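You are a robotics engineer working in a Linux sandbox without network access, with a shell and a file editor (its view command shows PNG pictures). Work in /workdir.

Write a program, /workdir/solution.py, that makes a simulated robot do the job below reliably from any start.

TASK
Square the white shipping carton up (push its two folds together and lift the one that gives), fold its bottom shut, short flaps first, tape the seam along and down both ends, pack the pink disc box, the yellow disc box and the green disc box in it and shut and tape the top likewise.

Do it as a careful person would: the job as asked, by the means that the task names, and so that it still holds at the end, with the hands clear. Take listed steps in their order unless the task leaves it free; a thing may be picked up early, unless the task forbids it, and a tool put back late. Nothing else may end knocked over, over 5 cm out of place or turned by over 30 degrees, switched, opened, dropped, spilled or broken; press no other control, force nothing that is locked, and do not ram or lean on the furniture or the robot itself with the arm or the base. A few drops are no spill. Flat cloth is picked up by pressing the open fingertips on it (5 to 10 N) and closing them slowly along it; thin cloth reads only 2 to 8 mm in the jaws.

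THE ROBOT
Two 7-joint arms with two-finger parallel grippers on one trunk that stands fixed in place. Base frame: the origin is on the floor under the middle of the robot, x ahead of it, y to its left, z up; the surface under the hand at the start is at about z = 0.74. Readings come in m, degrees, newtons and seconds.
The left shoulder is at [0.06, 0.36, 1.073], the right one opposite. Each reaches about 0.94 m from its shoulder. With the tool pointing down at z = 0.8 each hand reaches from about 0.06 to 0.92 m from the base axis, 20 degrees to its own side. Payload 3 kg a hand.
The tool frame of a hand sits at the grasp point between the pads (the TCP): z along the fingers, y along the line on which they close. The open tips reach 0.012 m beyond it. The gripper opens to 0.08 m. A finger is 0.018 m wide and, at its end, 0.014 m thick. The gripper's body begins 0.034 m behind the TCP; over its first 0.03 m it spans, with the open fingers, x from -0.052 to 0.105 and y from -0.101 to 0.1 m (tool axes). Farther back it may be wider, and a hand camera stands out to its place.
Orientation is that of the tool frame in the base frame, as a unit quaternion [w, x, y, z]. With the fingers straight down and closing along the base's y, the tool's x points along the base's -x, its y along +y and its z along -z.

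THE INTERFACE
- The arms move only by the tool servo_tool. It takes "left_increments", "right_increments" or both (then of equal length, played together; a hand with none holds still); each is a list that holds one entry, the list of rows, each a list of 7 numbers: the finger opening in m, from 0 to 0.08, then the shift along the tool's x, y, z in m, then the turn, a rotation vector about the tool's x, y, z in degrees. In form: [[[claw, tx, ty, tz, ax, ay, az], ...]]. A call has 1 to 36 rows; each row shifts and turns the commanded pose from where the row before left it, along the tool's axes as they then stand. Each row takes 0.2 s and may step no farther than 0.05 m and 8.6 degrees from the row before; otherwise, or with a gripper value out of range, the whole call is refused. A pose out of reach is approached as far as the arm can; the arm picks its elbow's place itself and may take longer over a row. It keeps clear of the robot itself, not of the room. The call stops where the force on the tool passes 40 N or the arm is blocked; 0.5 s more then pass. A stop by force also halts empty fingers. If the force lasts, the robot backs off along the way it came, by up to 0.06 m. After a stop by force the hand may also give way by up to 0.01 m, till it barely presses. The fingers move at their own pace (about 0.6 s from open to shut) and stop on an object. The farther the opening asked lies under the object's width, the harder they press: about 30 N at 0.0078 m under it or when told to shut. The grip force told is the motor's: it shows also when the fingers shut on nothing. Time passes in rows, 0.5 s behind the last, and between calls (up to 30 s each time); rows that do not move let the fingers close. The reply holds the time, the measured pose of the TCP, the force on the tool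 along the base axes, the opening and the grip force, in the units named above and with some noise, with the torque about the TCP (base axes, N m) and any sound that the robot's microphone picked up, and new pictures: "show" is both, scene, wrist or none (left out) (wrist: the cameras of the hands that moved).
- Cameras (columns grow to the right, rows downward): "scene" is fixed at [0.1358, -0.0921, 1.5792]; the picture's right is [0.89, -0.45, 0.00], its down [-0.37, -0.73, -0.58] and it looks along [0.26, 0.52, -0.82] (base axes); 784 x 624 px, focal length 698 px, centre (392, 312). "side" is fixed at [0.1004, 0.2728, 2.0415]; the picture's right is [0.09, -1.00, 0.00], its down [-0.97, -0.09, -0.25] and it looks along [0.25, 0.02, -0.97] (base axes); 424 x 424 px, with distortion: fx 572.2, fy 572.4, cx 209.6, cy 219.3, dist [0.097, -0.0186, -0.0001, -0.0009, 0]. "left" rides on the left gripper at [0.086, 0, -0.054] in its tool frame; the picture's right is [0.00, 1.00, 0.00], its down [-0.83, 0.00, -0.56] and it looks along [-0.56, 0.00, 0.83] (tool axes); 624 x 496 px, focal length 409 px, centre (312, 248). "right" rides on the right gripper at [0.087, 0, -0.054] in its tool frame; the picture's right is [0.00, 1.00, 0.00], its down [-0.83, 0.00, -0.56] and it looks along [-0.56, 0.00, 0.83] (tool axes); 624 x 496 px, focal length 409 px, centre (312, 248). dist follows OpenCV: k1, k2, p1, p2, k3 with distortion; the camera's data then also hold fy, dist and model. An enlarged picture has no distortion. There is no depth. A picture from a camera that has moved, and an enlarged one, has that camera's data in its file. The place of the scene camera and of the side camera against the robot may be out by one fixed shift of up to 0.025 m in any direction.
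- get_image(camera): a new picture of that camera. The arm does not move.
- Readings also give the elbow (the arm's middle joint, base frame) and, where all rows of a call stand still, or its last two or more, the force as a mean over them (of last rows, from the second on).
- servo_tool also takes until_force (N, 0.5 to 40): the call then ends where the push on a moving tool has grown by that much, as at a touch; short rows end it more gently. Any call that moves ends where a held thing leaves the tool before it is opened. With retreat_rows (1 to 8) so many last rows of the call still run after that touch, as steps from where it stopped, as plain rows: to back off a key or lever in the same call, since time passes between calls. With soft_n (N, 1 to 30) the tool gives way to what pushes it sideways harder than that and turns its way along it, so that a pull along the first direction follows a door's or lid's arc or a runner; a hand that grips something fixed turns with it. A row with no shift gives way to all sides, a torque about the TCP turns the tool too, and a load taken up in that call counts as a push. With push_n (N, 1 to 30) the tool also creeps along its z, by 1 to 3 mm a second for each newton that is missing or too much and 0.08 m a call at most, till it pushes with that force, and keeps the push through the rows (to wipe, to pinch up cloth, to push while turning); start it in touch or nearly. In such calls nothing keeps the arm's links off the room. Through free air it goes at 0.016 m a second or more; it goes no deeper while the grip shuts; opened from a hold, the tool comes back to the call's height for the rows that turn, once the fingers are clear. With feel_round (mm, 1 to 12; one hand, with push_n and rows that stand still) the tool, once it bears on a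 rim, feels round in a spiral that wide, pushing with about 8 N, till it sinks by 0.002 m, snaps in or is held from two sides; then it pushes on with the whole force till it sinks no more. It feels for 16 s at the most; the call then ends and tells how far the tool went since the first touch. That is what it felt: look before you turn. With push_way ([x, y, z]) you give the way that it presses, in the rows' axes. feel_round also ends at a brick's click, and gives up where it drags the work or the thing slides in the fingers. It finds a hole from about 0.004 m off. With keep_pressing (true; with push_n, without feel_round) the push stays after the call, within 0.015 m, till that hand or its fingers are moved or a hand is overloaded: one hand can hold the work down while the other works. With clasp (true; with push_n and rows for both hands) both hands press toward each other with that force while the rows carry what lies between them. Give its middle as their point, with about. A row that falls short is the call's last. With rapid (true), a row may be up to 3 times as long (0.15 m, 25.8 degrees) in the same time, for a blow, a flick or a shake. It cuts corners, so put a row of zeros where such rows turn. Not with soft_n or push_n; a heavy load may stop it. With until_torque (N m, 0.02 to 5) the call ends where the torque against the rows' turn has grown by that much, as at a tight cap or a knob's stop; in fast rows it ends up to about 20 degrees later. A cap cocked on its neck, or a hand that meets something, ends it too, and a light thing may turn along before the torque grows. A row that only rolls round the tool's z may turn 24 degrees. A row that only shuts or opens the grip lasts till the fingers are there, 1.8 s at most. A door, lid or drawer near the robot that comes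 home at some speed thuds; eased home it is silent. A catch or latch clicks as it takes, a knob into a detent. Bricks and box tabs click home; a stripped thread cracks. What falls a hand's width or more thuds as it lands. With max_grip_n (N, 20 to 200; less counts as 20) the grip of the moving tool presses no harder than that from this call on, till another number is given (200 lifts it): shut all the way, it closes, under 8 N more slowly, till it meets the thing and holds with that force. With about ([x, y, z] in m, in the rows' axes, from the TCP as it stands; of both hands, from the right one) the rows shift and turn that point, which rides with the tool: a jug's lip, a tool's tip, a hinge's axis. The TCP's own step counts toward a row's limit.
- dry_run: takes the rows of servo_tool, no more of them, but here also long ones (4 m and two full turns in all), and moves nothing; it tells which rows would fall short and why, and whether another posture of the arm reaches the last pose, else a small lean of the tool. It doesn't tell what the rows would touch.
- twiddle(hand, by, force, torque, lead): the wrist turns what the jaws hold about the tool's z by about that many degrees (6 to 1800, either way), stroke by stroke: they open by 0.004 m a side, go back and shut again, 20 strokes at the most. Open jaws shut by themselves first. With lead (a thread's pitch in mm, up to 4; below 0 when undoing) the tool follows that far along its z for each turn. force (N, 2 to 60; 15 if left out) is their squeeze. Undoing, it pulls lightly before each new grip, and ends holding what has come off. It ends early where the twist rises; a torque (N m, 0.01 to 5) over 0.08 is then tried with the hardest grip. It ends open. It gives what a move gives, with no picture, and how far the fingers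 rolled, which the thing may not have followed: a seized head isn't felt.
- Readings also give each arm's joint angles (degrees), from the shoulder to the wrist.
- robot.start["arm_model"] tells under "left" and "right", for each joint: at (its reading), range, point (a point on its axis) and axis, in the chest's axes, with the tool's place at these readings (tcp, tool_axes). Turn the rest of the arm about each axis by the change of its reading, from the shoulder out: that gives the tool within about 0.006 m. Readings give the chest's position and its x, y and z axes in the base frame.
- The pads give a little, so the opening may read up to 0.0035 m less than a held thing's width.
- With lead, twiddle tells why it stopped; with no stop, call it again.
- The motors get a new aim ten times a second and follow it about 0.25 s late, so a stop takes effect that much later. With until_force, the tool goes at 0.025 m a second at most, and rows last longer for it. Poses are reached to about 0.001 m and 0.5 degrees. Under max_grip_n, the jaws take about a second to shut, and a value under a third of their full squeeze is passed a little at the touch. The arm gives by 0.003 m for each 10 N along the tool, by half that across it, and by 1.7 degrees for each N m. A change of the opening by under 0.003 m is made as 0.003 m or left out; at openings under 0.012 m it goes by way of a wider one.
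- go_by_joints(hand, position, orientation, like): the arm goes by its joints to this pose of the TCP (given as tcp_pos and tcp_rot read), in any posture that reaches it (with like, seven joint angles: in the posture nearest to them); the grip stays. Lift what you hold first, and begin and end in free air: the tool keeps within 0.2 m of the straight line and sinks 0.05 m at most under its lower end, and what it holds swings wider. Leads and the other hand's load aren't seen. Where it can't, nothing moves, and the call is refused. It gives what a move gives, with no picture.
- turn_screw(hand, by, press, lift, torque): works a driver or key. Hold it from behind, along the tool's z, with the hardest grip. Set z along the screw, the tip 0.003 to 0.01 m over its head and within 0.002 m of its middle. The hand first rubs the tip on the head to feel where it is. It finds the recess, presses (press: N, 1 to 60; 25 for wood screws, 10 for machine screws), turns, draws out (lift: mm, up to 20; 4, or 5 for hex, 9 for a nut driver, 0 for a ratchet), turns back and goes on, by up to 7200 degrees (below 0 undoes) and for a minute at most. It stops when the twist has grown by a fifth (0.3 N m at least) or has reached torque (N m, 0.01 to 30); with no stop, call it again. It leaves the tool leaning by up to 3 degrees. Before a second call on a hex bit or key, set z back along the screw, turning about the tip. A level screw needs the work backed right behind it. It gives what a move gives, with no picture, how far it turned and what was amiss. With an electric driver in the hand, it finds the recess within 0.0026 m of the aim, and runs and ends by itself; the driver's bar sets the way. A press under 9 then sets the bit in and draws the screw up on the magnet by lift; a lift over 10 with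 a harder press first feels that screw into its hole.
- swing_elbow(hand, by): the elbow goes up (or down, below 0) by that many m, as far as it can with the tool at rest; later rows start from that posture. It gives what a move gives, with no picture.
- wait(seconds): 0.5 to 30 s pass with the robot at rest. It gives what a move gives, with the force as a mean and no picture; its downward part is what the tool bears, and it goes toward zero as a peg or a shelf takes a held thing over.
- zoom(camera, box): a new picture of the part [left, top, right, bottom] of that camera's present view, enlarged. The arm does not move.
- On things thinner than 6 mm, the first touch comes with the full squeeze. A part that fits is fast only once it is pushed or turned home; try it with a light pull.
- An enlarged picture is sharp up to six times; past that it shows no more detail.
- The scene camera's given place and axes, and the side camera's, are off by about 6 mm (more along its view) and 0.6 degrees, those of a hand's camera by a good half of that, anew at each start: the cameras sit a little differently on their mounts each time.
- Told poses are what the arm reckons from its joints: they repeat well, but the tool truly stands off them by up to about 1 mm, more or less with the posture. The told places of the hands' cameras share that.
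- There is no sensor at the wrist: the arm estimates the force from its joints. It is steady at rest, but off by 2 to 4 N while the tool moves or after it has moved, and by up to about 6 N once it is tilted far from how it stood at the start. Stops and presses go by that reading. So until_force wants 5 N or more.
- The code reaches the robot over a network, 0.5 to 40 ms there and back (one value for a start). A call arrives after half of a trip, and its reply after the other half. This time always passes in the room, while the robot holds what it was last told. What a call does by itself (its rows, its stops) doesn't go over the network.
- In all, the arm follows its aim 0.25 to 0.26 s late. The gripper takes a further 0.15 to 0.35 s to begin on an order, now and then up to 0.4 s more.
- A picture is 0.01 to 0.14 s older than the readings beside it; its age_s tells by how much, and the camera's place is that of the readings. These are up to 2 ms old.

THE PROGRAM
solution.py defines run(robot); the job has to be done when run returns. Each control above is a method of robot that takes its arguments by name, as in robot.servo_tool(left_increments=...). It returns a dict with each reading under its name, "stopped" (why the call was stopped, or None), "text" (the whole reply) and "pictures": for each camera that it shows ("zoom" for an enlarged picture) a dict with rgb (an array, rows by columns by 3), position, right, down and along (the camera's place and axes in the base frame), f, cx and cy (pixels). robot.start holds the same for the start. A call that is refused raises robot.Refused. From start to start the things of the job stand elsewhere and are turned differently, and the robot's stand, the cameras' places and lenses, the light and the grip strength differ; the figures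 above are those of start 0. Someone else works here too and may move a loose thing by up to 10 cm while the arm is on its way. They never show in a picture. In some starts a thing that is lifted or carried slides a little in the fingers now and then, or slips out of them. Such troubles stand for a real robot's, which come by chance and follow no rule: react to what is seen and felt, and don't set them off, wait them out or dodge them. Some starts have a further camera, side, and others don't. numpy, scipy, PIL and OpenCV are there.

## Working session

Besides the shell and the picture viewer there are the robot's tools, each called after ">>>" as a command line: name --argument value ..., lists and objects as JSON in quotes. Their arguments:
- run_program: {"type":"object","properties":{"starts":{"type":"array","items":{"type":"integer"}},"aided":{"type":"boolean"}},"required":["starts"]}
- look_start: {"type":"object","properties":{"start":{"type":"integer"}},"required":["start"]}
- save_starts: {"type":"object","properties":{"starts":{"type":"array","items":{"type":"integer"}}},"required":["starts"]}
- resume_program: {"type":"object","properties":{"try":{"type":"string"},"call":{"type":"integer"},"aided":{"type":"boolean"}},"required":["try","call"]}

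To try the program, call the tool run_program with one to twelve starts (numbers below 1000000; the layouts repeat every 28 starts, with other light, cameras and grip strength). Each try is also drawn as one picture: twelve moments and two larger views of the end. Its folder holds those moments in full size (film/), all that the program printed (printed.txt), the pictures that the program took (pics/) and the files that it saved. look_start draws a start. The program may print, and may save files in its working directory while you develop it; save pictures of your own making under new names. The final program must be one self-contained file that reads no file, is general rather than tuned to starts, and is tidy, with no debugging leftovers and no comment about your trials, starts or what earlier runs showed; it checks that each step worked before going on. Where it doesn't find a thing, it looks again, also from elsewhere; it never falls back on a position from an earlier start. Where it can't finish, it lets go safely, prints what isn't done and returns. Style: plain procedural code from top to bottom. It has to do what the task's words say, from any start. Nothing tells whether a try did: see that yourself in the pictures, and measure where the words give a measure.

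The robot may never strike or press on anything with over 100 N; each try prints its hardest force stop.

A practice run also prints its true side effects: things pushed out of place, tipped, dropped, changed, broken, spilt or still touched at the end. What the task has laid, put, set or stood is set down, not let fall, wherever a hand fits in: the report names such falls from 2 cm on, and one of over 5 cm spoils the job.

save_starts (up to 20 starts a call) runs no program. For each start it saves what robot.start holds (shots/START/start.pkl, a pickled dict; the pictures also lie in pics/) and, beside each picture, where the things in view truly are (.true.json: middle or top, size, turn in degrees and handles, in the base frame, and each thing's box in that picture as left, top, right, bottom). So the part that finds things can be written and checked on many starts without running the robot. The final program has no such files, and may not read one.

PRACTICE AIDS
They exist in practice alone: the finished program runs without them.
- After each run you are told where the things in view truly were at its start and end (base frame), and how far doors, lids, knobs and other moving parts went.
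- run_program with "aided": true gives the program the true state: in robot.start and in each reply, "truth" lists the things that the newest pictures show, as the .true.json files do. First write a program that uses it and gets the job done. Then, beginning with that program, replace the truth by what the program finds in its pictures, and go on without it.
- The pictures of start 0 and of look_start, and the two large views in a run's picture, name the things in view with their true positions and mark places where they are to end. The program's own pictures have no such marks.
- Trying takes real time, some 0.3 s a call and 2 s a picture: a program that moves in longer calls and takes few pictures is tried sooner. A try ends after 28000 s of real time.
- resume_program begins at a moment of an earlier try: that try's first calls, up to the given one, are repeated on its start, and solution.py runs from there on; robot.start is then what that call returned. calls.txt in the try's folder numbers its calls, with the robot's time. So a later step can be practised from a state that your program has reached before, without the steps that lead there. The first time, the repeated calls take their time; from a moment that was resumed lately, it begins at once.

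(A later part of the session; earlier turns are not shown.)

```bash
cd /workdir && cat src/job.py
```

```text
# ---------------------------------------------------------------- taking hold and letting go

def grip(hand, least, most, what):
    if not least < set_jaws(hand, 0.0) < most:
        raise Snag('the %s does not sit in the hand' % what)


def withdraw(hand, opening, by=0.05):
    set_jaws(hand, opening)
    S['held'].pop(hand, None)
    work(**{hand: shifted(hand, -by * S[hand][1][:, 2])}, step=0.01)


def put_back(hand):
    """Sets what the hand holds down where it was taken."""
    home = S['held'][hand]
    if np.linalg.norm((S[hand][0] - home[0])[:2]) > 0.01:
        reach(hand, [home])
    servo(**{hand: raised(home, 0.03)}, step=0.012)
    servo(**{hand: raised(home, -0.004)}, step=0.003, until_force=6)
    note('down', hand)
    if hand == 'right' and jaws(hand) > 0.015:
        S['at']['tape gun'] = S.pop('gun place')
    withdraw(hand, float(np.clip(jaws(hand) + 0.02, 0.05, 0.08)))


def let_go():
    """Sets down what the hands hold, and takes them up. A hand that holds the carton down is the last to leave."""
    pause(1)
    for hand in HANDS:
        sync(hand)
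        if jaws(hand) < 0.015:
            S['held'].pop(hand, None)
    for hand in list(S['held']):
        servo(**{hand: above(S[hand])}, step=0.01)
    for hand in HANDS:
        if hand not in S['held'] and S[hand][2] == 0:
            if jaws(hand) > 0.0012:
                servo(**{hand: shifted(hand, -0.04 * Z)}, step=0.004, until_force=6)
            servo(**{hand: S[hand][:2] + (min(jaws(hand) + 0.015, 0.08),)}, hold=3)
        servo(**{hand: shifted(hand, 0.015 * (Z - S[hand][1][:, 2]))}, step=0.005)
    for hand in HANDS:
        servo(**{hand: above(S[hand])}, step=0.015)
    for hand in list(S['held']):
        put_back(hand)


# ---------------------------------------------------------------- making room

def carried_along(pose, start, end):
    """Where a hand's pose goes if it rides on a thing that goes from start to end."""
    turn = rot(Z, end[2] - start[2])
    return placed(0 * Z, end) + turn @ (pose[0] - placed(0 * Z, start)), turn @ pose[1], pose[2]


def aim(name, hand, grasp, peek):
    """The grasp, made true by where the hand sees the thing from so far off."""
    move(**{hand: moved(grasp, peek)}, step=0.025)
    seen = seen_again(name, hand)
    if seen is None:
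        raise Snag('the %s is not where it was' % name)
    grasp, S['at'][name] = carried_along(grasp, S['at'][name], seen), seen
    return grasp


def lower_onto(name, hand, grasp, peek):
    grasp = aim(name, hand, grasp, peek)
    move(**{hand: raised(grasp, min(peek[2] - 0.025, 0.045))}, step=0.015)
    work(**{hand: grasp}, step=0.006, until_force=8)


def drag(hand, path):
    """Open fingertips press on a thing and take it along the path."""
    move(**{hand: raised(path[0], 0.012)}, step=0.02)
    free = force(hand)[2]
    for depth in np.arange(0.003, 0.014, 0.002):
        work(**{hand: raised(path[0], -depth)}, step=0.005, hold=2)
        if force(hand)[2] - free > 8:
            break
    work(**{hand: [raised(pose, -depth) for pose in path]}, step=0.007, turn=3, hold=2)
    work(**{hand: shifted(hand, 0.03 * Z)}, step=0.01)


def shift_box(name, kept_clear):
    """Slides a box to a place where it is in nobody's way and easy to grasp."""
    def go(box):
        options = [(goal, [hold, carried_along(hold, box, goal)]) for hold in itertools.islice(sliding_holds(name), 5)
                   for goal in itertools.islice(free_places(name, hold, kept_clear), 0, 12, 6)]
        return options[reach('left', *(path for _, path in options))]

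    goal, (hold, there) = approach(name, go, 'left')
    print('   shift', name, I(S['at'][name] * (1e3, 1e3, 1)), I(goal * (1e3, 1e3, 1)), 'askew %d' % wrap(azimuth(hold[1][:, 0]) - S['at'][name][2], 180))
    if name in COLOURS:
        lower_onto(name, 'left', hold, 0.05 * Z)
        grip('left', 0.027, 0.07, name + ' box')
        there = there[:2] + (0.0,)
        work(left=[raised(S['left'], 0.003), raised(there, 0.003), there], step=0.006, turn=4)
        withdraw('left', hold[2])
    else:
        drag('left', [hold, there])
    S['at'][name] = goal


def drag_flat_carton(goal, gain):
    """Open fingertips press on the carton's middle and take it along. They turn farther than it is to turn, as it lags."""
    def go(flat):
        route = drag_route(flat, goal)
        print('   route', *[I(at * (1e3, 1e3, 1)) for at in route])
        return reach_either([(hand, [tip_at(placed(0.012 * Z, at), frame(-Z, heading(flat[2] + turn + gain * (at[2] - flat[2]))), 0.08)
                                     for at in route]) for hand in HANDS[::-1] for turn in (90, 270)])

    drag(*approach('flat carton', go, *HANDS))
    see_carton('flat carton', goal)


def lay_out():
    """Chooses where to work, clears that place of boxes and brings the flat carton there."""
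    S['work'] = choose_work_place()
    print('   work', I(S['work'] * (1e3, 1e3, 1)), S['dbg'])
    goal = choose_flat_place(carton(), S['work'])
    print('   flat', I(goal * (1e3, 1e3, 1)), S['dbg'])
    needed = np.vstack([work_sweep(S['work']), flat_sweep(goal)])
    for colour in COLOURS:
        if room(needed, [colour]) < 0.014:
            find_again(colour, True)
            shift_box(colour, needed)
            find_again(colour, True)
    gain = 1.1
    for _ in range(6):
        if same_place(carton(), goal, 0.012, 5):
            return
        asked = wrap(goal[2] - carton()[2])
        drag_flat_carton(goal, gain)
        if abs(asked) > 8:
            gain = np.clip(gain / max(1 - wrap(goal[2] - carton()[2]) / asked, 0.1), 1, 2)
    raise Snag('the flat carton does not come to its place')


# ---------------------------------------------------------------- squaring the carton up and turning it over

def square_up():
    """Pushes the folds together and lifts them, well past square, as the card springs back. Leaves it on a short wall."""
    def go(flat):
        wide = [raised(pose, 0.012) for pose in fold_poses(flat, 2, 0, -0.024, 0)]
        reach_both([[first] + path[::5] for first, path in zip(wide, fold_paths(flat, OPENING))])
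        return flat, wide

    flat, wide = approach('flat carton', go, *HANDS)
    opening, aside = fold_paths(flat, OPENING), heading(flat[2] + 90)
    move(*wide, step=0.02)
    work(*(raised(path[0], 0.004) for path in opening), step=0.004)
    work(opening[0][0], opening[1][0], step=0.001)
    work(*opening, hold=2)
    pause(30)
    pause(15)
    work(*fold_paths(flat, EASING))
    work(shifted('left', 0.03 * (Z + aside)), shifted('right', 0.03 * Z - 0.02 * aside), step=0.006)


def is_squared():
    return see_carton('lying sleeve', lying_pose(carton()))


def stand_up(shut):
    """Pinches a long flap of the lying carton, and stands the carton at the work place with that end on top."""
    hand, (before, pinch, *swing, off) = approach(S['form'], lambda lying: reach_either(standing_paths(lying, S['work'], shut)), *HANDS)
    print('   stand', hand, round(90 - np.degrees(np.arccos(-pinch[1][2, 2]))))
    move(**{hand: before})
    work(**{hand: pinch}, step=0.01)
    grip(hand, 0.0012, 0.006, 'flap')
    work(**{hand: swing}, step=0.008, turn=4, hold=2)
    set_jaws(hand, 0.04)
    work(**{hand: off}, step=0.01)


def stands(shut):
    return see_carton(standing_form(shut), opened(S['work'], 0 if shut else 5))


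def standing_form(shut):
    return 'standing carton' if shut else 'standing sleeve'


def tip_over():
    """Takes the carton between both hands and lays it on its far end, with its mouth toward the robot."""
    pose = carton()
    coming = [[moved(beside, 0.1 * Z + 0.05 * heading(pose[2])), beside] for beside in clasp_poses(pose, pose, 0, 0, -0.025)]
    reach_both([first + path[::3] for first, path in zip(coming, tipping_paths(pose, S['work'], 0))])
    work(*coming, step=0.01, until_force=10)
    work(*clasp_poses(pose, pose, 0, 0, -0.008), step=0.008, hold=3)
    free = force('left') - force('right')
    for press in np.arange(0.002, 0.013, 0.0015):
        work(*clasp_poses(pose, pose, 0, 0, press), step=0.004, hold=3)
        if (force('left') - force('right') - free) @ heading(pose[2] + 90) > 22:
            break
    else:
        raise Snag('the carton is not between the hands')
    work(*tipping_paths(pose, S['work'], press), step=0.006, turn=3, hold=2)
    work(*clasp_poses(pose, S['work'], 90, 0, -0.025), step=0.006)


def lies():
    return see_carton('lying carton', opened(S['work']))


# ---------------------------------------------------------------- folding the flaps

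SHORT_FLAPS, LONG_FLAPS = [4, 5], [6, 7]


def fold_short_flaps(packed):
    """Folds both at once, so that the carton stays where it is, and holds them past level till the creases have set."""
    def go(pose):
        far, near = (short_flap_path(pose, packed, end, 100 if packed else 105) for end in (1, -1))
        return (near, far) if reach_both((far[::5], near[::5]), (near[::5], far[::5])) else (far, near)

    left, right = approach(S['form'], go, *HANDS)
    move(left[0], right[0], step=0.02)
    work(left, right)
    note('shorts', 'left', 'right')
    pause(20)
    work(left[:8:-1], right[:8:-1])


def short_flaps_folded(packed):
    see_carton(S['form'], np.r_[carton()[:4], 62, 62, carton()[LONG_FLAPS]], *SHORT_FLAPS)
    return carton()[SHORT_FLAPS].min() > 35


def fold_long_flaps(packed):
    """The left hand keeps the short flaps down till the right long flap lies on them, and then folds the left one."""
    def go(pose):
        keeping, lefts, rights = long_flap_paths(pose, packed, packed)
        reach_both((keeping[:1] + keeping + [lefts[0], lefts[-1]], rights[:1] + rights[-1:] * 5))
        return keeping, lefts, rights, heading(pose[2] + 90)

    keeping, lefts, rights, aside = approach(S['form'], go, *HANDS)
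    move(raised(keeping[0], 0.056), rights[0], step=0.02)
    work(left=keeping[0], step=0.006, hold=2)
    work(right=rights, step=0.004)
    note('A', 'left', 'right')
    work(left=keeping[1:] + lefts[:1], step=0.02)
    work(left=lefts, step=0.004)
    work(raised(lefts[-1], -0.0035), raised(rights[-1], -0.0035), hold=2)
    note('longs', 'left', 'right')
    pause(20)
    work(lefts[:-7:-1], rights[:-7:-1], step=0.01)
    work(shifted('left', 0.02 * (Z + aside)), shifted('right', 0.02 * (Z - aside)), step=0.01)


def long_flaps_folded(packed):
    see_carton(S['form'], opened(carton(), 0, 80, 50), *LONG_FLAPS)
    return carton()[LONG_FLAPS].min() > 30


def spread_long_flaps():
    """Bends both long flaps outward, so that the hand can go down to the rim between them."""
    def go(pose):
        paths = spreading_paths(pose)
        reach_both([path[::5] for path in paths])
        return paths

    paths = approach(S['form'], go, *HANDS)
    move(*(raised(path[0], 0.03) for path in paths), step=0.02)
    work(*paths, step=0.006, hold=10)
    work(*([path[4], path[3], raised(path[3], 0.06)] for path in paths), step=0.01)


def long_flaps_spread():
    see_carton(S['form'], opened(carton(), 0, 0, -58), *LONG_FLAPS)
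    return carton()[LONG_FLAPS].max() < -40


# ---------------------------------------------------------------- taping

def roll(top, ahead, *keys):
    """Takes the roller through these places (way, height, lean). Gives what was heard."""
    before = len(S['heard'])
    work(right=[rolling(top, ahead, *key) for key in keys], step=0.004, turn=3, hold=3)
    S['log'] += ' %s:%s%s' % (I(np.array(keys[-1][:2]) * 1e3).replace('-', ''), I([force('right') @ ahead] if abs(keys[-1][0]) > 0.1 else [force('right')[2]]), ('g%d' % (jaws('right') * 1e4 % 100) if jaws('right') > 0.022 else '') + ''.join(w[0].upper() for w in S['heard'][before:]))
    if not 0.018 < jaws('right') < 0.03:
        raise Snag('the tape gun does not sit in the hand')
    return S['heard'][before:]


def tape_is_cut():
    return [sound for sound in S['heard'] if sound in ('rip', 'snap')][-1:] == ['snap']


def press_on(top, ahead, key, inward, free):
    """Takes the roller to a place, and inward from there till tape is heard to come off or it presses hard. Gives that place."""
    key, inward = np.array(key), np.array(inward)
    for _ in range(16):
        if 'rip' in roll(top, ahead, key) or (force('right') - free[0]) @ (inward[0] * ahead - inward[1] * Z) > 8 \
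                or jaws('right') > free[1] + 0.001:
            return key
        key[:2] += 0.0015 * inward
    raise Snag('the roller does not meet the carton')


def tape_wall(top, ahead, way, heights, lean):
    roll(top, ahead, (way, heights[0], lean))
    free, inward = (force('right'), jaws('right')), -np.sign(way)
    for height in heights:
        way = press_on(top, ahead, (way, height, lean), (inward, 0), free)[0]
    return way


def run_tape(top, ahead, holding):
    """Up the far end, along the seam and down the near end, where tipping the gun back cuts the tape."""
    S['log'] = '   '
    move(right=[rolling(top, ahead, -0.13, 0.03, 5), rolling(top, ahead, -0.126, DOWN, 5)], step=0.01)
    way = tape_wall(top, ahead, -0.119, WALL_HEIGHTS[::-1], 5)
    roll(top, ahead, (way - 0.004, 0.005, 5), (way, 0.016, 5), (-0.094, 0.016, 3))
    free = force('right'), jaws('right')
    height = press_on(top, ahead, (-0.094, 0.0135, 3), (0, -1), free)[1] - 0.001
    for way in (-0.078, -0.055, -0.03, 0, 0.03, 0.06, 0.094):
        roll(top, ahead, (way, height, np.interp(way, (-0.094, 0, 0.094), (3, -18, 34))))
        height += np.clip(0.0002 * (force('right')[2] - free[0][2] - 8), -0.001, 0.002)
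        if way == 0:
            work(left=holding[1:5], step=0.02)
            work(left=holding[5], step=0.004, hold=2)
    roll(top, ahead, (0.103, height + 0.002, 42), (0.114, 0.01, 56), (0.121, 0.002, 70))
    way = tape_wall(top, ahead, 0.119, WALL_HEIGHTS, 76)
    for lean in range(44, 11, -4):
        if tape_is_cut() or 'snap' in roll(top, ahead, (way + 0.001, DOWN, lean)):
            break
    print(S.pop('log'))
    work(right=[rolling(top, ahead, 0.135, DOWN + 0.008, lean), rolling(top, ahead, 0.145, 0.06, lean)], step=0.012)


def take_gun(grasp):
    """Takes the gun by the handle with a finger against the roll, which keeps it from turning in the hand."""
    lower_onto('tape gun', 'right', grasp, 0.11 * Z + 0.05 * heading(S['at']['tape gun'][2]))
    work(right=shifted('right', 0.011 * heading(S['at']['tape gun'][2])), step=0.002, hold=1)
    grip('right', 0.019, 0.025, 'tape gun')
    S['held']['right'] = carried_along(S['right'], S['at']['tape gun'], S.setdefault('gun place', S['at']['tape gun']))
    work(right=raised(S['right'], 0.02), step=0.005)
    gun_check()
    work(right=raised(S['right'], 0.25), step=0.012)


def tape_seam(packed):
    def go(pose):
        top, ahead, left = site(pose, rim_height(packed) + 0.0015)
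        grasp, holding = gun_grasp(S['at']['tape gun']), holding_path(pose, packed)
        beside = [rolling(top - 0.03 * left, ahead, 0, 0.07, -5), rolling(top - 0.17 * left, ahead, -0.11, 0.06, 5)]
        reach_both((holding[:1] * 5 + holding + holding[-1:] * 7,
                    [grasp, raised(grasp, 0.27), beside[1]] + taping_path(pose, packed) + beside + [raised(grasp, 0.27)]))
        return top, ahead, grasp, holding, beside

    find_again('tape gun')
    top, ahead, grasp, holding, beside = approach(S['form'], go, 'left')
    move(left=raised(holding[0], 0.06))
    work(left=holding[0], step=0.005, hold=2)
    take_gun(grasp)
    move(right=beside[1], step=0.02, turn=4)
    run_tape(top, ahead, holding)
    work(left=raised(holding[-1], 0.06), step=0.01)
    work(right=beside + [raised(S['held']['right'], 0.27)], step=0.02, turn=4)
    put_back('right')


def return_gun():
    """Takes the gun back to its place if it has slipped from the hand."""
    def go(gun):
        grasp = gun_grasp(gun)
        make_way('right', [grasp])
        reach('right', [grasp, above(grasp), carried_along(above(grasp), gun, S['gun place'])])
        return grasp

    if 'gun place' in S and not same_place(find_again('tape gun'), S['gun place'], 0.02, 12):
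        take_gun(approach('tape gun', go, 'right'))
        put_back('right')
    S.pop('gun place', None)


def shows_tape(views, points):
    tones = [lookup(view['tone'], project(view, points)) for view in views]
    print('     tape', [round(float(np.mean(tone[:, :2].sum(1) > 0.5)), 2) for tone in tones])
    return any(np.mean(tone[:, :2].sum(1) > 0.5) > 0.85 for tone in tones)


def is_taped(packed):
    """There is tape along the seam, as low as the flaps lie when they are flat, and down each end that a hand can look at."""
    see_carton(S['form'], opened(carton(), 0, 90, 90))
    views, top = S['views'], rim_height(packed) + 0.001
    pose = refine(views, SHAPES[S['form']], opened(carton(), 0, 90, 90), (6, 4, 3))
    if not shows_tape(views, placed(lattice(np.linspace(-0.095, 0.095, 20), (-0.008, 0.008), [top]), pose)):
        return False
    S['at'][S['form']] = pose
    for end in (-1, 1):
        points = placed(lattice([end * (LENGTH + 0.001)], (-0.008, 0, 0.008), top - np.linspace(0.008, 0.028, 5)), pose)
        if end > 0 or not shows_tape(views, points):
            closer = look_at(points.mean(0), -end * heading(pose[2]), 62, 0.36)
            if closer and not shows_tape(closer, points):
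                return False
    return True


# ---------------------------------------------------------------- packing

def right_box(name):
    """Stands a fallen box up again. The jaws are barely wider than it is, so they feel their way down."""
    def go(_):
        options = righting_paths(name)
        return options[reach('left', *(path for _, path in options))]

    goal, (grasp, *swing) = approach(name, go, 'left')
    print('   shift: right', name, I(S['at'][name] * (1e3, 1e3, 1)), I(goal * (1e3, 1e3, 1)))
    grasp = aim(name, 'left', grasp, 0.07 * Z - 0.03 * np.cross(grasp[1][:, 1], -Z))
    for aside in (0, 0.0025, -0.0025, 0.005, -0.005):
        tried = moved(grasp, aside * grasp[1][:, 1])
        move(left=raised(tried, 0.034), step=0.015)
        if not servo(left=tried, step=0.004, until_force=6):
            break
        work(left=raised(tried, 0.034), step=0.008)
    grip('left', 0.072, 0.078, name + ' box')
    S['held']['left'] = S['left']
    work(left=swing[:-1], step=0.012, turn=5)
    S['held']['left'], S['at'][name] = swing[-1], goal
    put_back('left')


def pack(colour):
    """Takes a box by its faces, a little off its middle, and stands it in the carton."""
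    def go(box):
        grasps = [grasp for _, grasp in easy_grasps(colour, box)]
        return grasps[reach('left', *([grasp, above(grasp), above(put), put] for grasp in grasps), *([grasp] for grasp in grasps)) % len(grasps)]

    for _ in range(6):
        name = find_box(colour)
        if name == colour and easy_grasps(name, S['at'][name]):
            break
        if name != colour and righting_paths(name):
            right_box(name)
        else:
            shift_box(name, placed(slab(0.15, 0.15, 0.04), carton()))
    else:
        raise Snag('the %s box cannot be taken' % colour)
    put = slot_pose(carton(), S['slots'][0])
    lower_onto(colour, 'left', approach(colour, go, 'left'), 0.05 * Z)
    grip('left', 0.028, 0.035, colour + ' box')
    S['held']['left'] = S['left']
    work(left=above(S['left']), step=0.015)
    reach('left', [put])
    move(left=raised(put, 0.17), step=0.02)
    if seen_again(S['form'], 'right') is None:
        put = slot_pose(find_again(S['form']), S['slots'][0])
        move(left=raised(put, 0.17), step=0.02, turn=6)
    servo(left=put, step=0.006, until_force=8)
    S['slots'] = S['slots'][1:] + S['slots'][:1]
    note('in', 'left')
    if S['left'][0][2] > put[0][2] + 0.025:
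        raise Snag('the %s box does not go in' % colour)
    withdraw('left', 0.037, 0.11)


def shows_inside(views, colour):
    points = placed(slab(LENGTH - 0.02, WIDTH - 0.015, 0.08), carton())
    print('     inside', [round(float(np.mean(likeness(lookup(view['tone'], project(view, points)), colour) > 0.4)), 2) for view in views])
    return any(np.mean(likeness(lookup(view['tone'], project(view, points)), colour) > 0.4) > 0.03 for view in views)


def is_packed(colour):
    see_carton(S['form'], carton())
    if not (shows_inside(S['views'], colour) or shows_inside(look_at(placed(0.05 * Z, carton()), heading(carton()[2]), 80), colour)):
        return False
    S['at'] = {name: pose for name, pose in S['at'].items() if colour not in name}
    return True


# ---------------------------------------------------------------- the job

STEPS = [('look the table over', survey, None), ('bring the flat carton within reach', lay_out, None),
         ('square the carton up', square_up, is_squared), ('stand it bottom up', stand_up, stands, False),
         ('fold the short bottom flaps', fold_short_flaps, short_flaps_folded, False),
         ('fold the long bottom flaps', fold_long_flaps, long_flaps_folded, False),
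         ('tape the bottom', tape_seam, is_taped, False), ('put the tape gun back', return_gun, None),
         ('lay the carton down', tip_over, lies), ('stand it upright', stand_up, stands, True),
         ('spread the long top flaps', spread_long_flaps, long_flaps_spread),
         *[('pack the %s box' % colour, pack, is_packed, colour) for colour in COLOURS],
         ('fold the short top flaps', fold_short_flaps, short_flaps_folded, True),
         ('fold the long top flaps', fold_long_flaps, long_flaps_folded, True),
         ('tape the top', tape_seam, is_taped, True), ('put the tape gun back', return_gun, None)]


def carry_out(words, action, check, *arguments):
    """Does a step, and again if it has not worked. Tells whether it is done."""
    for _ in range(4):
        try:
            try:
                action(*arguments)
            except Snag as snag:
                print('SNAG Trouble while trying to %s: %s.' % (words, snag))
                trouble()
                let_go()
                if check is None:
                    continue
            if check is None or check(*arguments):
                return True
            print('SNAG not done', words)
        except Snag as snag:
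            print('SNAG Cannot go on: %s.' % snag)
            return False
    return False
```

```bash
cd /workdir && cat src/room.py src/find.py
```

```text
# ---------------------------------------------------------------- room on the table

def lattice(*ranges):
    return np.stack(np.meshgrid(*ranges, indexing='ij'), -1).reshape(-1, len(ranges))


def outline(half_x, half_y, *heights):
    points = lattice(*(np.linspace(-half, half, 2 + int(half / 0.008)) for half in (half_x, half_y)), heights)
    return points[(np.abs(points[:, 0]) == half_x) | (np.abs(points[:, 1]) == half_y)]


def slab(half_x, half_y, height):
    return lattice(*(np.linspace(-half, half, 2 + int(half / 0.012)) for half in (half_x, half_y)), [height])


HAND_BODY = np.vstack([outline(0.021, 0.102, -0.034, -0.09), lattice([-0.052], [-0.022, 0.022], [-0.045, -0.08]),
                       lattice([0.075, 0.111], [-0.019, 0.019], [-0.05, -0.085]),
                       [0.055 * heading(a) - back * Z for a in range(0, 360, 45) for back in (0.15, 0.22, 0.29)]])
GUN_BODY = (np.array([HUB[:2] + 0.0545 * heading(a)[:2] for a in range(0, 360, 20)] + [(0.153, -0.05), (0.14, -0.063), (-0.153, -0.018)]))
GUN_BODY = (np.array([(x, y, z) for x, y in GUN_BODY for z in (0, 0.058)]) - GRIP[0]) @ GRIP[1]
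# Blocks that hold each thing: middle and half sizes in its own axes, and how far it leans back.
BULK = {name: [(half[2] * Z, half, 0)] for name, half in BOXES.items()}
BULK['tape gun'] = [((0.0375, 0.0095, 0), (0.051, 0.051, 0.058), 0), ((-0.087, -0.018, 0), (0.067, 0.012, 0.046), 0),
                    ((0.115, -0.035, 0), (0.04, 0.028, 0.058), 0)]
BULK['leaflet'] = [((0.0445, 0, -0.0227), (0.05, 0.21, 0.297), 27)]
BULK['wall'] = [((0, 1.012, 0), (2, 1, 2), 0)]
BULK['flat carton'] = [((0, 0, 0), (0.12, 0.17, 0.012), 0)]
BULK['standing carton'] = [((0, 0, 0), (LENGTH, WIDTH, 0.17), 0), ((0, 0, 0.125), (LENGTH, WIDTH + 0.062, 0.018), 0)]


def hand_points(*poses, holding=np.zeros((0, 3))):
    points = []
    for place, axes, opening in poses:
        fingers = [(x, y * (opening / 2 + thick), z) for x in (-0.009, 0.009) for y in (-1, 1)
                   for thick, z in ((0, 0.012), (0.014, 0.012), (0.02, -0.012), (0.025, -0.034))]
        points.append(place + np.vstack([fingers, HAND_BODY, holding]) @ axes.T)
    return np.vstack(points)


def room(points, names):
    """How near the points (the last axis but one) come to these things; below 0 if they reach into one."""
    least = np.full(points.shape[:-2], 1.0)
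    for name in names:
        pose = S['at'][name]
        for middle, half, lean in BULK[name]:
            beyond = np.abs((points - placed(np.array(middle), pose)) @ (rot(Z, pose[2]) @ rot(Y, lean))) - half
            least = np.minimum(least, (np.linalg.norm(np.maximum(beyond, 0), axis=-1) + np.minimum(beyond.max(-1), 0)).min(-1))
    return least


def spread_over(points, poses):
    """Points that belong to the pose (0, 0, 0), at each of these poses."""
    turns = Rotation.from_rotvec(poses[:, 2:3] * Z, degrees=True).as_matrix()
    return points @ turns.transpose(0, 2, 1) + (poses * (1, 1, 0))[:, None]


def room_at(points, poses, names):
    return np.concatenate([room(spread_over(points, poses[k:k + 100]), names) for k in range(0, len(poses), 100)])


def crowding(points, poses, moving=np.inf):
    """Grows where the points, put at the poses, come near the things on the table. A box costs no more than moving it."""
    points = points[np.unique(np.round(points / 0.008), axis=0, return_index=True)[1]]
    cost, S['gaps'] = 0, []
    for name, height in [(colour, 0.11) for colour in COLOURS] + [('tape gun', 0.11), ('leaflet', 0.3)]:
        gap = room_at(points[points[:, 2] < TABLE + height], poses, [name])
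        S['gaps'].append(gap)
        cost = cost + np.minimum(5 * shortfall(gap, 0.025) + 0.5 * shortfall(gap, 0.06), moving if name in COLOURS else np.inf)
    return cost


def overhang(points, poses):
    return 8 * shortfall(((spread_over(points, poses) - S['corner']) @ S['inward']).min(1), 0.025)


def least_strain(options):
    least = 20
    for option in options:
        least = min(least, strain(*option)) if least > 0.3 else least
    return least


def cheapest(poses, costs, paths):
    """The pose at which its cost and the strain of the moves there add up to the least. Each move is a choice of (hand, path).
    A pose that strains the arms tells against those near it."""
    feared, totals = np.zeros(len(poses)), {}
    while len(totals) < (40 if min(totals.values(), default=20) < 12 else 200):
        k = np.argmin(costs + feared)
        if k in totals:
            break
        load = 0
        for options in paths(poses[k]):
            load += least_strain(options) if load < 20 else 0
        totals[k] = costs[k] + load
        feared = np.maximum(feared, min(load, 4) * (1 - np.linalg.norm((poses - poses[k]) / (0.06, 0.06, 20), axis=1)))
        feared[k] = max(feared[k], load)
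    best = min(totals, key=totals.get)
    S['dbg'] = '%.1f+%.1f n=%d gaps %s' % (costs[best], totals[best] - costs[best], len(totals), I([g[best] * 1e3 for g in S['gaps']]))
    S['dbg'] += ' ' + ','.join('%.1f' % least_strain(p) for p in paths(poses[best]))
    if totals[best] - costs[best] >= 20:
        raise Snag('there is no place on the table where the hands can do this')
    return poses[best]


def table_poses(step, turns):
    ahead, left, turn = lattice(np.arange(0.06, 0.36, step), np.arange(-0.6, -0.28, step), turns).T
    places = S['corner'] + np.outer(ahead, S['inward']) + np.outer(left, np.cross(Z, S['inward']))
    return np.column_stack([places[:, :2], turn + azimuth(S['inward'])])


def work_sweep(pose):
    """Points of all that comes near the table while the carton that stands at a pose is worked on."""
    points = [hand_points(*taping_path(pose, packed), holding=GUN_BODY) for packed in (False, True)]
    return np.vstack(points + [hand_points(*sum(tipping_paths(pose, pose, -0.025), [])), hand_points(*short_flap_path(pose, True, 1, 100)[::4]),
                               hand_points(*sum(long_flap_paths(pose, True, True), [])), placed(slab(0.15, WIDTH + 0.01, 0.04), pose)])


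def flat_sweep(flat):
    return np.vstack([hand_points(*sum(fold_paths(flat, OPENING + EASING, (12, 9, 0.02, 0.03)), [])), placed(slab(0.12, 0.17, 0.01), flat)])


def standing_moves(lying, place, shut):
    """The ways to stand a carton up that lies a little less handily than at this pose."""
    lying = np.r_[lying[:3] + (-0.01, 0.01, -4), lying[3:]]
    return [(hand, [above(path[0])] + path[:-1:3] + path[-1:]) for hand, path in standing_paths(lying, place, shut)]


def choose_work_place():
    """Where the carton is to stand: on the table, with room for the hands and the gun, and within easy reach."""
    poses = table_poses(0.018, np.arange(-30, 31, 6))
    reach = np.hypot(*(poses[:, :2] - 0.52 * heading(13)[:2]).T)
    costs = crowding(work_sweep(np.zeros(3)), poses, 1.5) + overhang(outline(LENGTH, WIDTH, 0), poses)
    costs += 60 * reach ** 2 + ((poses[:, 2] - 2) / 25) ** 2

    def paths(pose):
        near, far = pose + (-0.012, 0, -3), pose + (0.005, 0, 5)
        keeping, lefts, _ = long_flap_paths(near, True, True)
        tipping, folding = tipping_paths(near, pose, 0), short_flap_path(far, False, 1, 105)
        moves = [('right', taping_path(near, True)), ('right', taping_path(far, True)), ('right', tipping[1][::3]), ('left', tipping[0][::3]),
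                 ('left', keeping + lefts[::9]), ('left', holding_path(near, True)), ('left', [above(folding[0])] + folding[::12])]
        return [[option] for option in moves] + [standing_moves(opened(pose), pose, True)]
    return cheapest(poses, costs, paths)


def opened(pose, skew=0, short=0, long=0):
    return np.r_[pose[:3], skew, short, short, long, long]


def lying_pose(flat):
    """Where the carton that is squared up from this flat pose comes to lie."""
    return opened(np.r_[placed(0.048 * Y, flat)[:2], flat[2]], 16)


def choose_flat_place(flat, work):
    """Where the flat carton is to lie, so that the hands get at its folds and can take it on to the work place."""
    poses = np.vstack([flat, table_poses(0.015, np.arange(-35, 26, 5))])
    costs = crowding(flat_sweep(np.zeros(3)), poses, 1.2) + overhang(outline(0.05, 0.15, 0), poses)
    costs += 40 * ((poses[:, :2] - work[:2]) ** 2).sum(1) + (wrap(poses[:, 2] - work[2]) / 28) ** 2 + (wrap(poses[:, 2] - flat[2]) / 90) ** 2
    costs[0] -= 1

    def paths(pose):
        folding = fold_paths(pose + (0.008, 0.008, 0), OPENING + EASING, (30, 30, 1, 1))
        return [standing_moves(lying_pose(pose), work, False)] + [[(hand, [above(path[0])] + path)] for hand, path in zip(HANDS, folding)]
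    return cheapest(poses, costs, paths)


def drag_route(start, goal):
    """The flat carton's poses on its way, by the place where it has the most room to turn."""
    turn, vias = wrap(goal[2] - start[2]), (start[:2] + goal[:2]) / 2 + lattice(*[np.arange(-0.15, 0.16, 0.025)] * 2)
    routes = np.array([[start, (*via, start[2] + first * turn), (*via, start[2] + second * turn), (*goal[:2], start[2] + turn)]
                       for via in vias for first, second in ((0.5, 0.5), (0, 0.5), (0.5, 1), (0, 1))])
    poses = np.concatenate([routes[:, :-1] + share * np.diff(routes, axis=1) for share in (0.25, 0.5, 0.75, 1)], 1)
    costs = crowding(placed(outline(0.12, 0.17, 0.01), np.zeros(3)), poses.reshape(-1, 3)) + overhang(outline(0.04, 0.04, 0), poses.reshape(-1, 3))
    costs = costs.reshape(len(routes), -1)
    lengths = np.linalg.norm(np.diff(routes[..., :2], axis=1), axis=2).sum(1)
    return list(routes[np.argmin(costs.max(1) + costs.mean(1) + 8 * lengths)])


def other_things(name):
    return [other for other in S['at'] if other in BULK and other != name]


def hand_room(name, grasp):
    """How near the hand comes to other things on its way down to a box."""
    return room(hand_points(*(raised(grasp, by) for by in (0, 0.025, 0.05, 0.09, 0.13))), other_things(name))


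def wanted_grasps(name, box):
    """The grasps by which a standing box is packed or a lying one is stood up, each with the box's pose as the hand faces it."""
    grasp, ways = (box_grasp, (0, 180)) if name in COLOURS else (edge_grasp, (0, 90, 180, 270))
    return [(box + (0, 0, way), grasp(box + (0, 0, way))) for way in ways]


def easy_grasps(name, box):
    return [(facing, grasp) for facing, grasp in wanted_grasps(name, box)
            if hand_room(name, grasp) > 0.012 and strain('left', [above(grasp), grasp]) < 12]


def sliding_holds(name):
    """The holds by which a box can be slid and that the hand has room for, the squarest first."""
    box = S['at'][name]
    if name in COLOURS:
        holds = [(abs(askew) / 15 + abs(lean) / 15 + (off != 0.012) / 2, box_grasp(box + (0, 0, way), askew, off, lean)) for way, askew, off, lean
                 in lattice((0, 180), (0, -15, 15, -30, 30, -42, 42, -52, 52), (-0.012, 0, 0.012), (0, -15, 15))]
    else:
        holds = [(lean / 15, top_press(box, askew, lean)) for askew, lean in lattice(np.arange(0, 360, 30), (0, 25, 40))]
    holds = [(cost + 3 * shortfall(gap, 0.02), hold) for cost, hold in holds for gap in [hand_room(name, hold)] if gap > 0.008]
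    return (hold for _, hold in sorted(holds, key=lambda entry: entry[0]) if strain('left', [above(hold), hold]) < 12)


def grasp_room(name, poses, others, turn=0):
    """The room for the best of the wanted grasps, if a box were at each of these poses."""
    return np.max([room_at(hand_points(grasp), poses, others) for _, grasp in wanted_grasps(name, turn * Z)], 0)


def free_places(name, hold, kept_clear):
    """Where a box that is held so can be slid to, out of the way of the points. Those at which it is easy to grasp come first."""
    box, half, others = S['at'][name], BOXES[name], other_things(name)
    poses = box + lattice(*[np.arange(-0.16, 0.17, 0.02)] * 2, np.arange(-75, 76, 15))
    body = placed(outline(half[0], half[1] + 0.005, 0.01, 2 * half[2]), np.zeros(3))
    hand = (hand_points(hold) - placed(0 * Z, box)) @ rot(Z, box[2]) + TABLE * Z
    costs = 6 * np.linalg.norm(poses[:, :2] - box[:2], axis=1) + np.abs(poses[:, 2] - box[2]) / 90 + overhang(body, poses)
    costs += 4 * shortfall(cKDTree(kept_clear).query(spread_over(body, poses))[0].min(1), 0.04)
    costs += 2 * shortfall(room_at(body, poses, others), 0.035)
    for turn in (0, (azimuth(hold[1][:, 0]) - box[2]) * (name in COLOURS)):
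        costs += 2 * shortfall(grasp_room(name, poses, others, turn), 0.03)
    order, awkward = np.argsort(costs)[:300], []
    for k in order:
        gaps = room_at(np.vstack([body, hand]), box + np.linspace(0, 1, 8)[:, None] * (poses[k] - box), others)
        if gaps.min() > min(gaps[0], 0.008) - 0.003:
            if costs[k] < costs[order[0]] + 1.5 and easy_grasps(name, poses[k]):
                yield poses[k]
            else:
                awkward.append(poses[k])
    yield from awkward


def righting_paths(name):
    """The ways to stand a lying box up that the hand has room for, each with the pose at which the box ends."""
    others, found = other_things(name), []
    release = hand_points(righting_path(0 * Z, 0 * Z)[-1][:2] + (0.08,))
    for box, _ in easy_grasps(name, S['at'][name]):
        places = box + lattice(*[np.arange(-0.16, 0.17, 0.04)] * 2, np.arange(-90, 91, 30))
        costs = 4 * np.linalg.norm(places[:, :2] - box[:2], axis=1) + np.abs(places[:, 2] - box[2]) / 120
        costs += overhang(outline(0.06, 0.06, 0), places) + 6 * shortfall(room_at(release, places, others), 0.03)
        costs += 2 * shortfall(grasp_room(COLOURS[0], places, others, 90), 0.04)
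        for k in np.argsort(costs)[:60:6]:
            path = righting_path(box, places[k])
            if room(hand_points(*path[1:], holding=lattice((-0.04, 0.04), (-0.038, 0.038), (0, 0.05))), others) > 0.012:
                found.append((costs[k], places[k] + (0, 0, 90), path))
    return [entry[1:] for entry in sorted(found, key=lambda entry: entry[0])]


# ---------------------------------------------------------------- finding things

CLEAR = 0.42


def look(*hands):
    return [prepare(hand, S['robot'].get_image(camera=hand)['pictures'][hand]) for hand in hands or HANDS]


def look_at(target, way, slope=62, distance=0.42):
    """The views of a target, about along a way, from the hand on its side: none if that hand cannot get there."""
    hand = HANDS[int((target - placed(0 * Z, S['work'])) @ heading(S['work'][2] + 90) < -0.05)]
    paths = [[looking(target, rot(Z, turn) @ way, slope, distance)] for turn in (0, -25, 25, -50, 50)]
    try:
        make_way(hand, paths[0])
        reach(hand, *paths)
    except Snag:
        return []
    return look(hand)


def lookouts(guess, close=False):
    """Views from where the hands are, then from over the place where a thing should be, and from over each part of the table."""
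    if not close:
        yield look()
    targets = [placed(np.array([0.25, -aside, 0]), S['at']['wall']) for aside in (0.45, 0.15, 0.75)]
    for target in targets if guess is None else [placed(0.05 * Z, guess)] + targets:
        views = look_at(target, S['inward'])
        if views:
            yield views


def find(*guesses, sights=None):
    """Each guess is a name and a pose or None. Notes the pose of the one that is seen best, and gives its name and the views."""
    for views in sights or lookouts(guesses[0][1]):
        name, pose, _, share = max(((name,) + spot(name, guess, views) for name, guess in guesses), key=lambda fit: fit[2])
        judge(name, pose, share)
        if share > CLEAR:
            S['at'][name] = pose
            return name, views
    raise Snag('the %s is not found' % guesses[0][0])


def find_again(name, close=False):
    find((name, S['at'][name]), sights=lookouts(S['at'][name], close))
    return S['at'][name]


def find_box(colour):
    """Looks closely at a box, which may have fallen on its face. Gives the name that it then goes by."""
    names = (colour, 'lying ' + colour)
    guess = next(S['at'][name] for name in names if name in S['at'])
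    found = find(*((name, guess) for name in names), sights=lookouts(guess, True))[0]
    S['at'].pop(names[found == colour], None)
    return found


def note_table(pose):
    S['at']['wall'] = pose
    S.update(inward=heading(pose[2]), corner=placed(0 * Z, pose))
    S['wall'] = heading(pose[2] + 90), S['corner'] @ heading(pose[2] + 90) + 0.012


def survey():
    """Finds the table and all that stands on it, and how the hands' cameras sit on their mounts."""
    first = [prepare(camera, S['robot'].start['pictures'][camera]) for camera in HANDS + ('scene',)]
    yaw, near, left = find_table(first)
    note_table(np.r_[(near * heading(yaw) + left * heading(yaw + 90))[:2], yaw])
    S['work'] = np.r_[placed(np.array([0.2, -0.43, 0]), S['at']['wall'])[:2], yaw]
    park(*HANDS)
    views = look()
    seen = [(table_shape, refine(views + first[:2], table_shape, S['at']['wall'], (22, 14, 9, 6)))]
    seen += [(SHAPES[name], pose) for name in THINGS for pose, _, share in [spot(name, None, views)] if share > 0.3]
    note_table(calibrate(views + first[:2], seen)[0])
    print('   table', I(S['at']['wall'] * (1e3, 1e3, 1)))
    for name in THINGS:
        find((name, None), sights=itertools.chain([[mounted(view, S['mounts']) for view in views]], lookouts(None, True)))
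    S.update(form='flat carton', slots=SLOTS, lane=S['wall'][1] - placed(0 * Z, S['at']['tape gun']) @ S['wall'][0])


def carton():
    return S['at'][S['form']]


def see_carton(form, guess, *flaps):
    """Parks the hands, and tells whether the carton has taken this form, near the guess. Notes it, and the angles of these flaps."""
    park(*HANDS)
    before, (S['form'], views) = S['form'], find((form, guess), (S['form'], carton()))
    if S['form'] != before:
        del S['at'][before]
    if flaps:
        S['at'][S['form']] = fit_flaps(views, SHAPES[S['form']], carton(), flaps)
        print('     flaps', I(carton()[3:]))
    print('     truth', brief(S['T']))
    S['views'] = views
    return S['form'] == form


def same_place(pose, other, shift=0.008, turn=4):
    return np.linalg.norm(pose[:2] - other[:2]) < shift and abs(wrap(pose[2] - other[2], 180)) < turn


def seen_again(name, *hands):
    """A thing's pose as these hands see it now, if it is near where it was."""
    shape, views = SHAPES[name], look(*hands)
    tries = [refine(views, shape, S['at'][name], (first, 14, 9, 6, 4, 3)) for first in (14, 30)]
    pose = max(tries, key=lambda at: agreement(views, shape, at, 3))
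    share = agreement(views, shape, pose, 3)[1]
    judge(name, pose, share, 'again')
    return pose if share > 0.4 and same_place(pose, S['at'][name], 0.012, 12) else None


def approach(name, go, *hands):
    """go(pose) takes the hands over a thing. It is called anew if the thing has been moved meanwhile. Gives what go gives."""
    for _ in range(4):
        planned = S['at'][name]
        outcome, pose = go(planned), seen_again(name, *hands)
        if pose is not None and same_place(pose, planned):
            return outcome
        park(*hands)
        if same_place(find_again(name, name in BOXES), planned):
            return go(S['at'][name])
    raise Snag('the %s does not stay in its place' % name)
```

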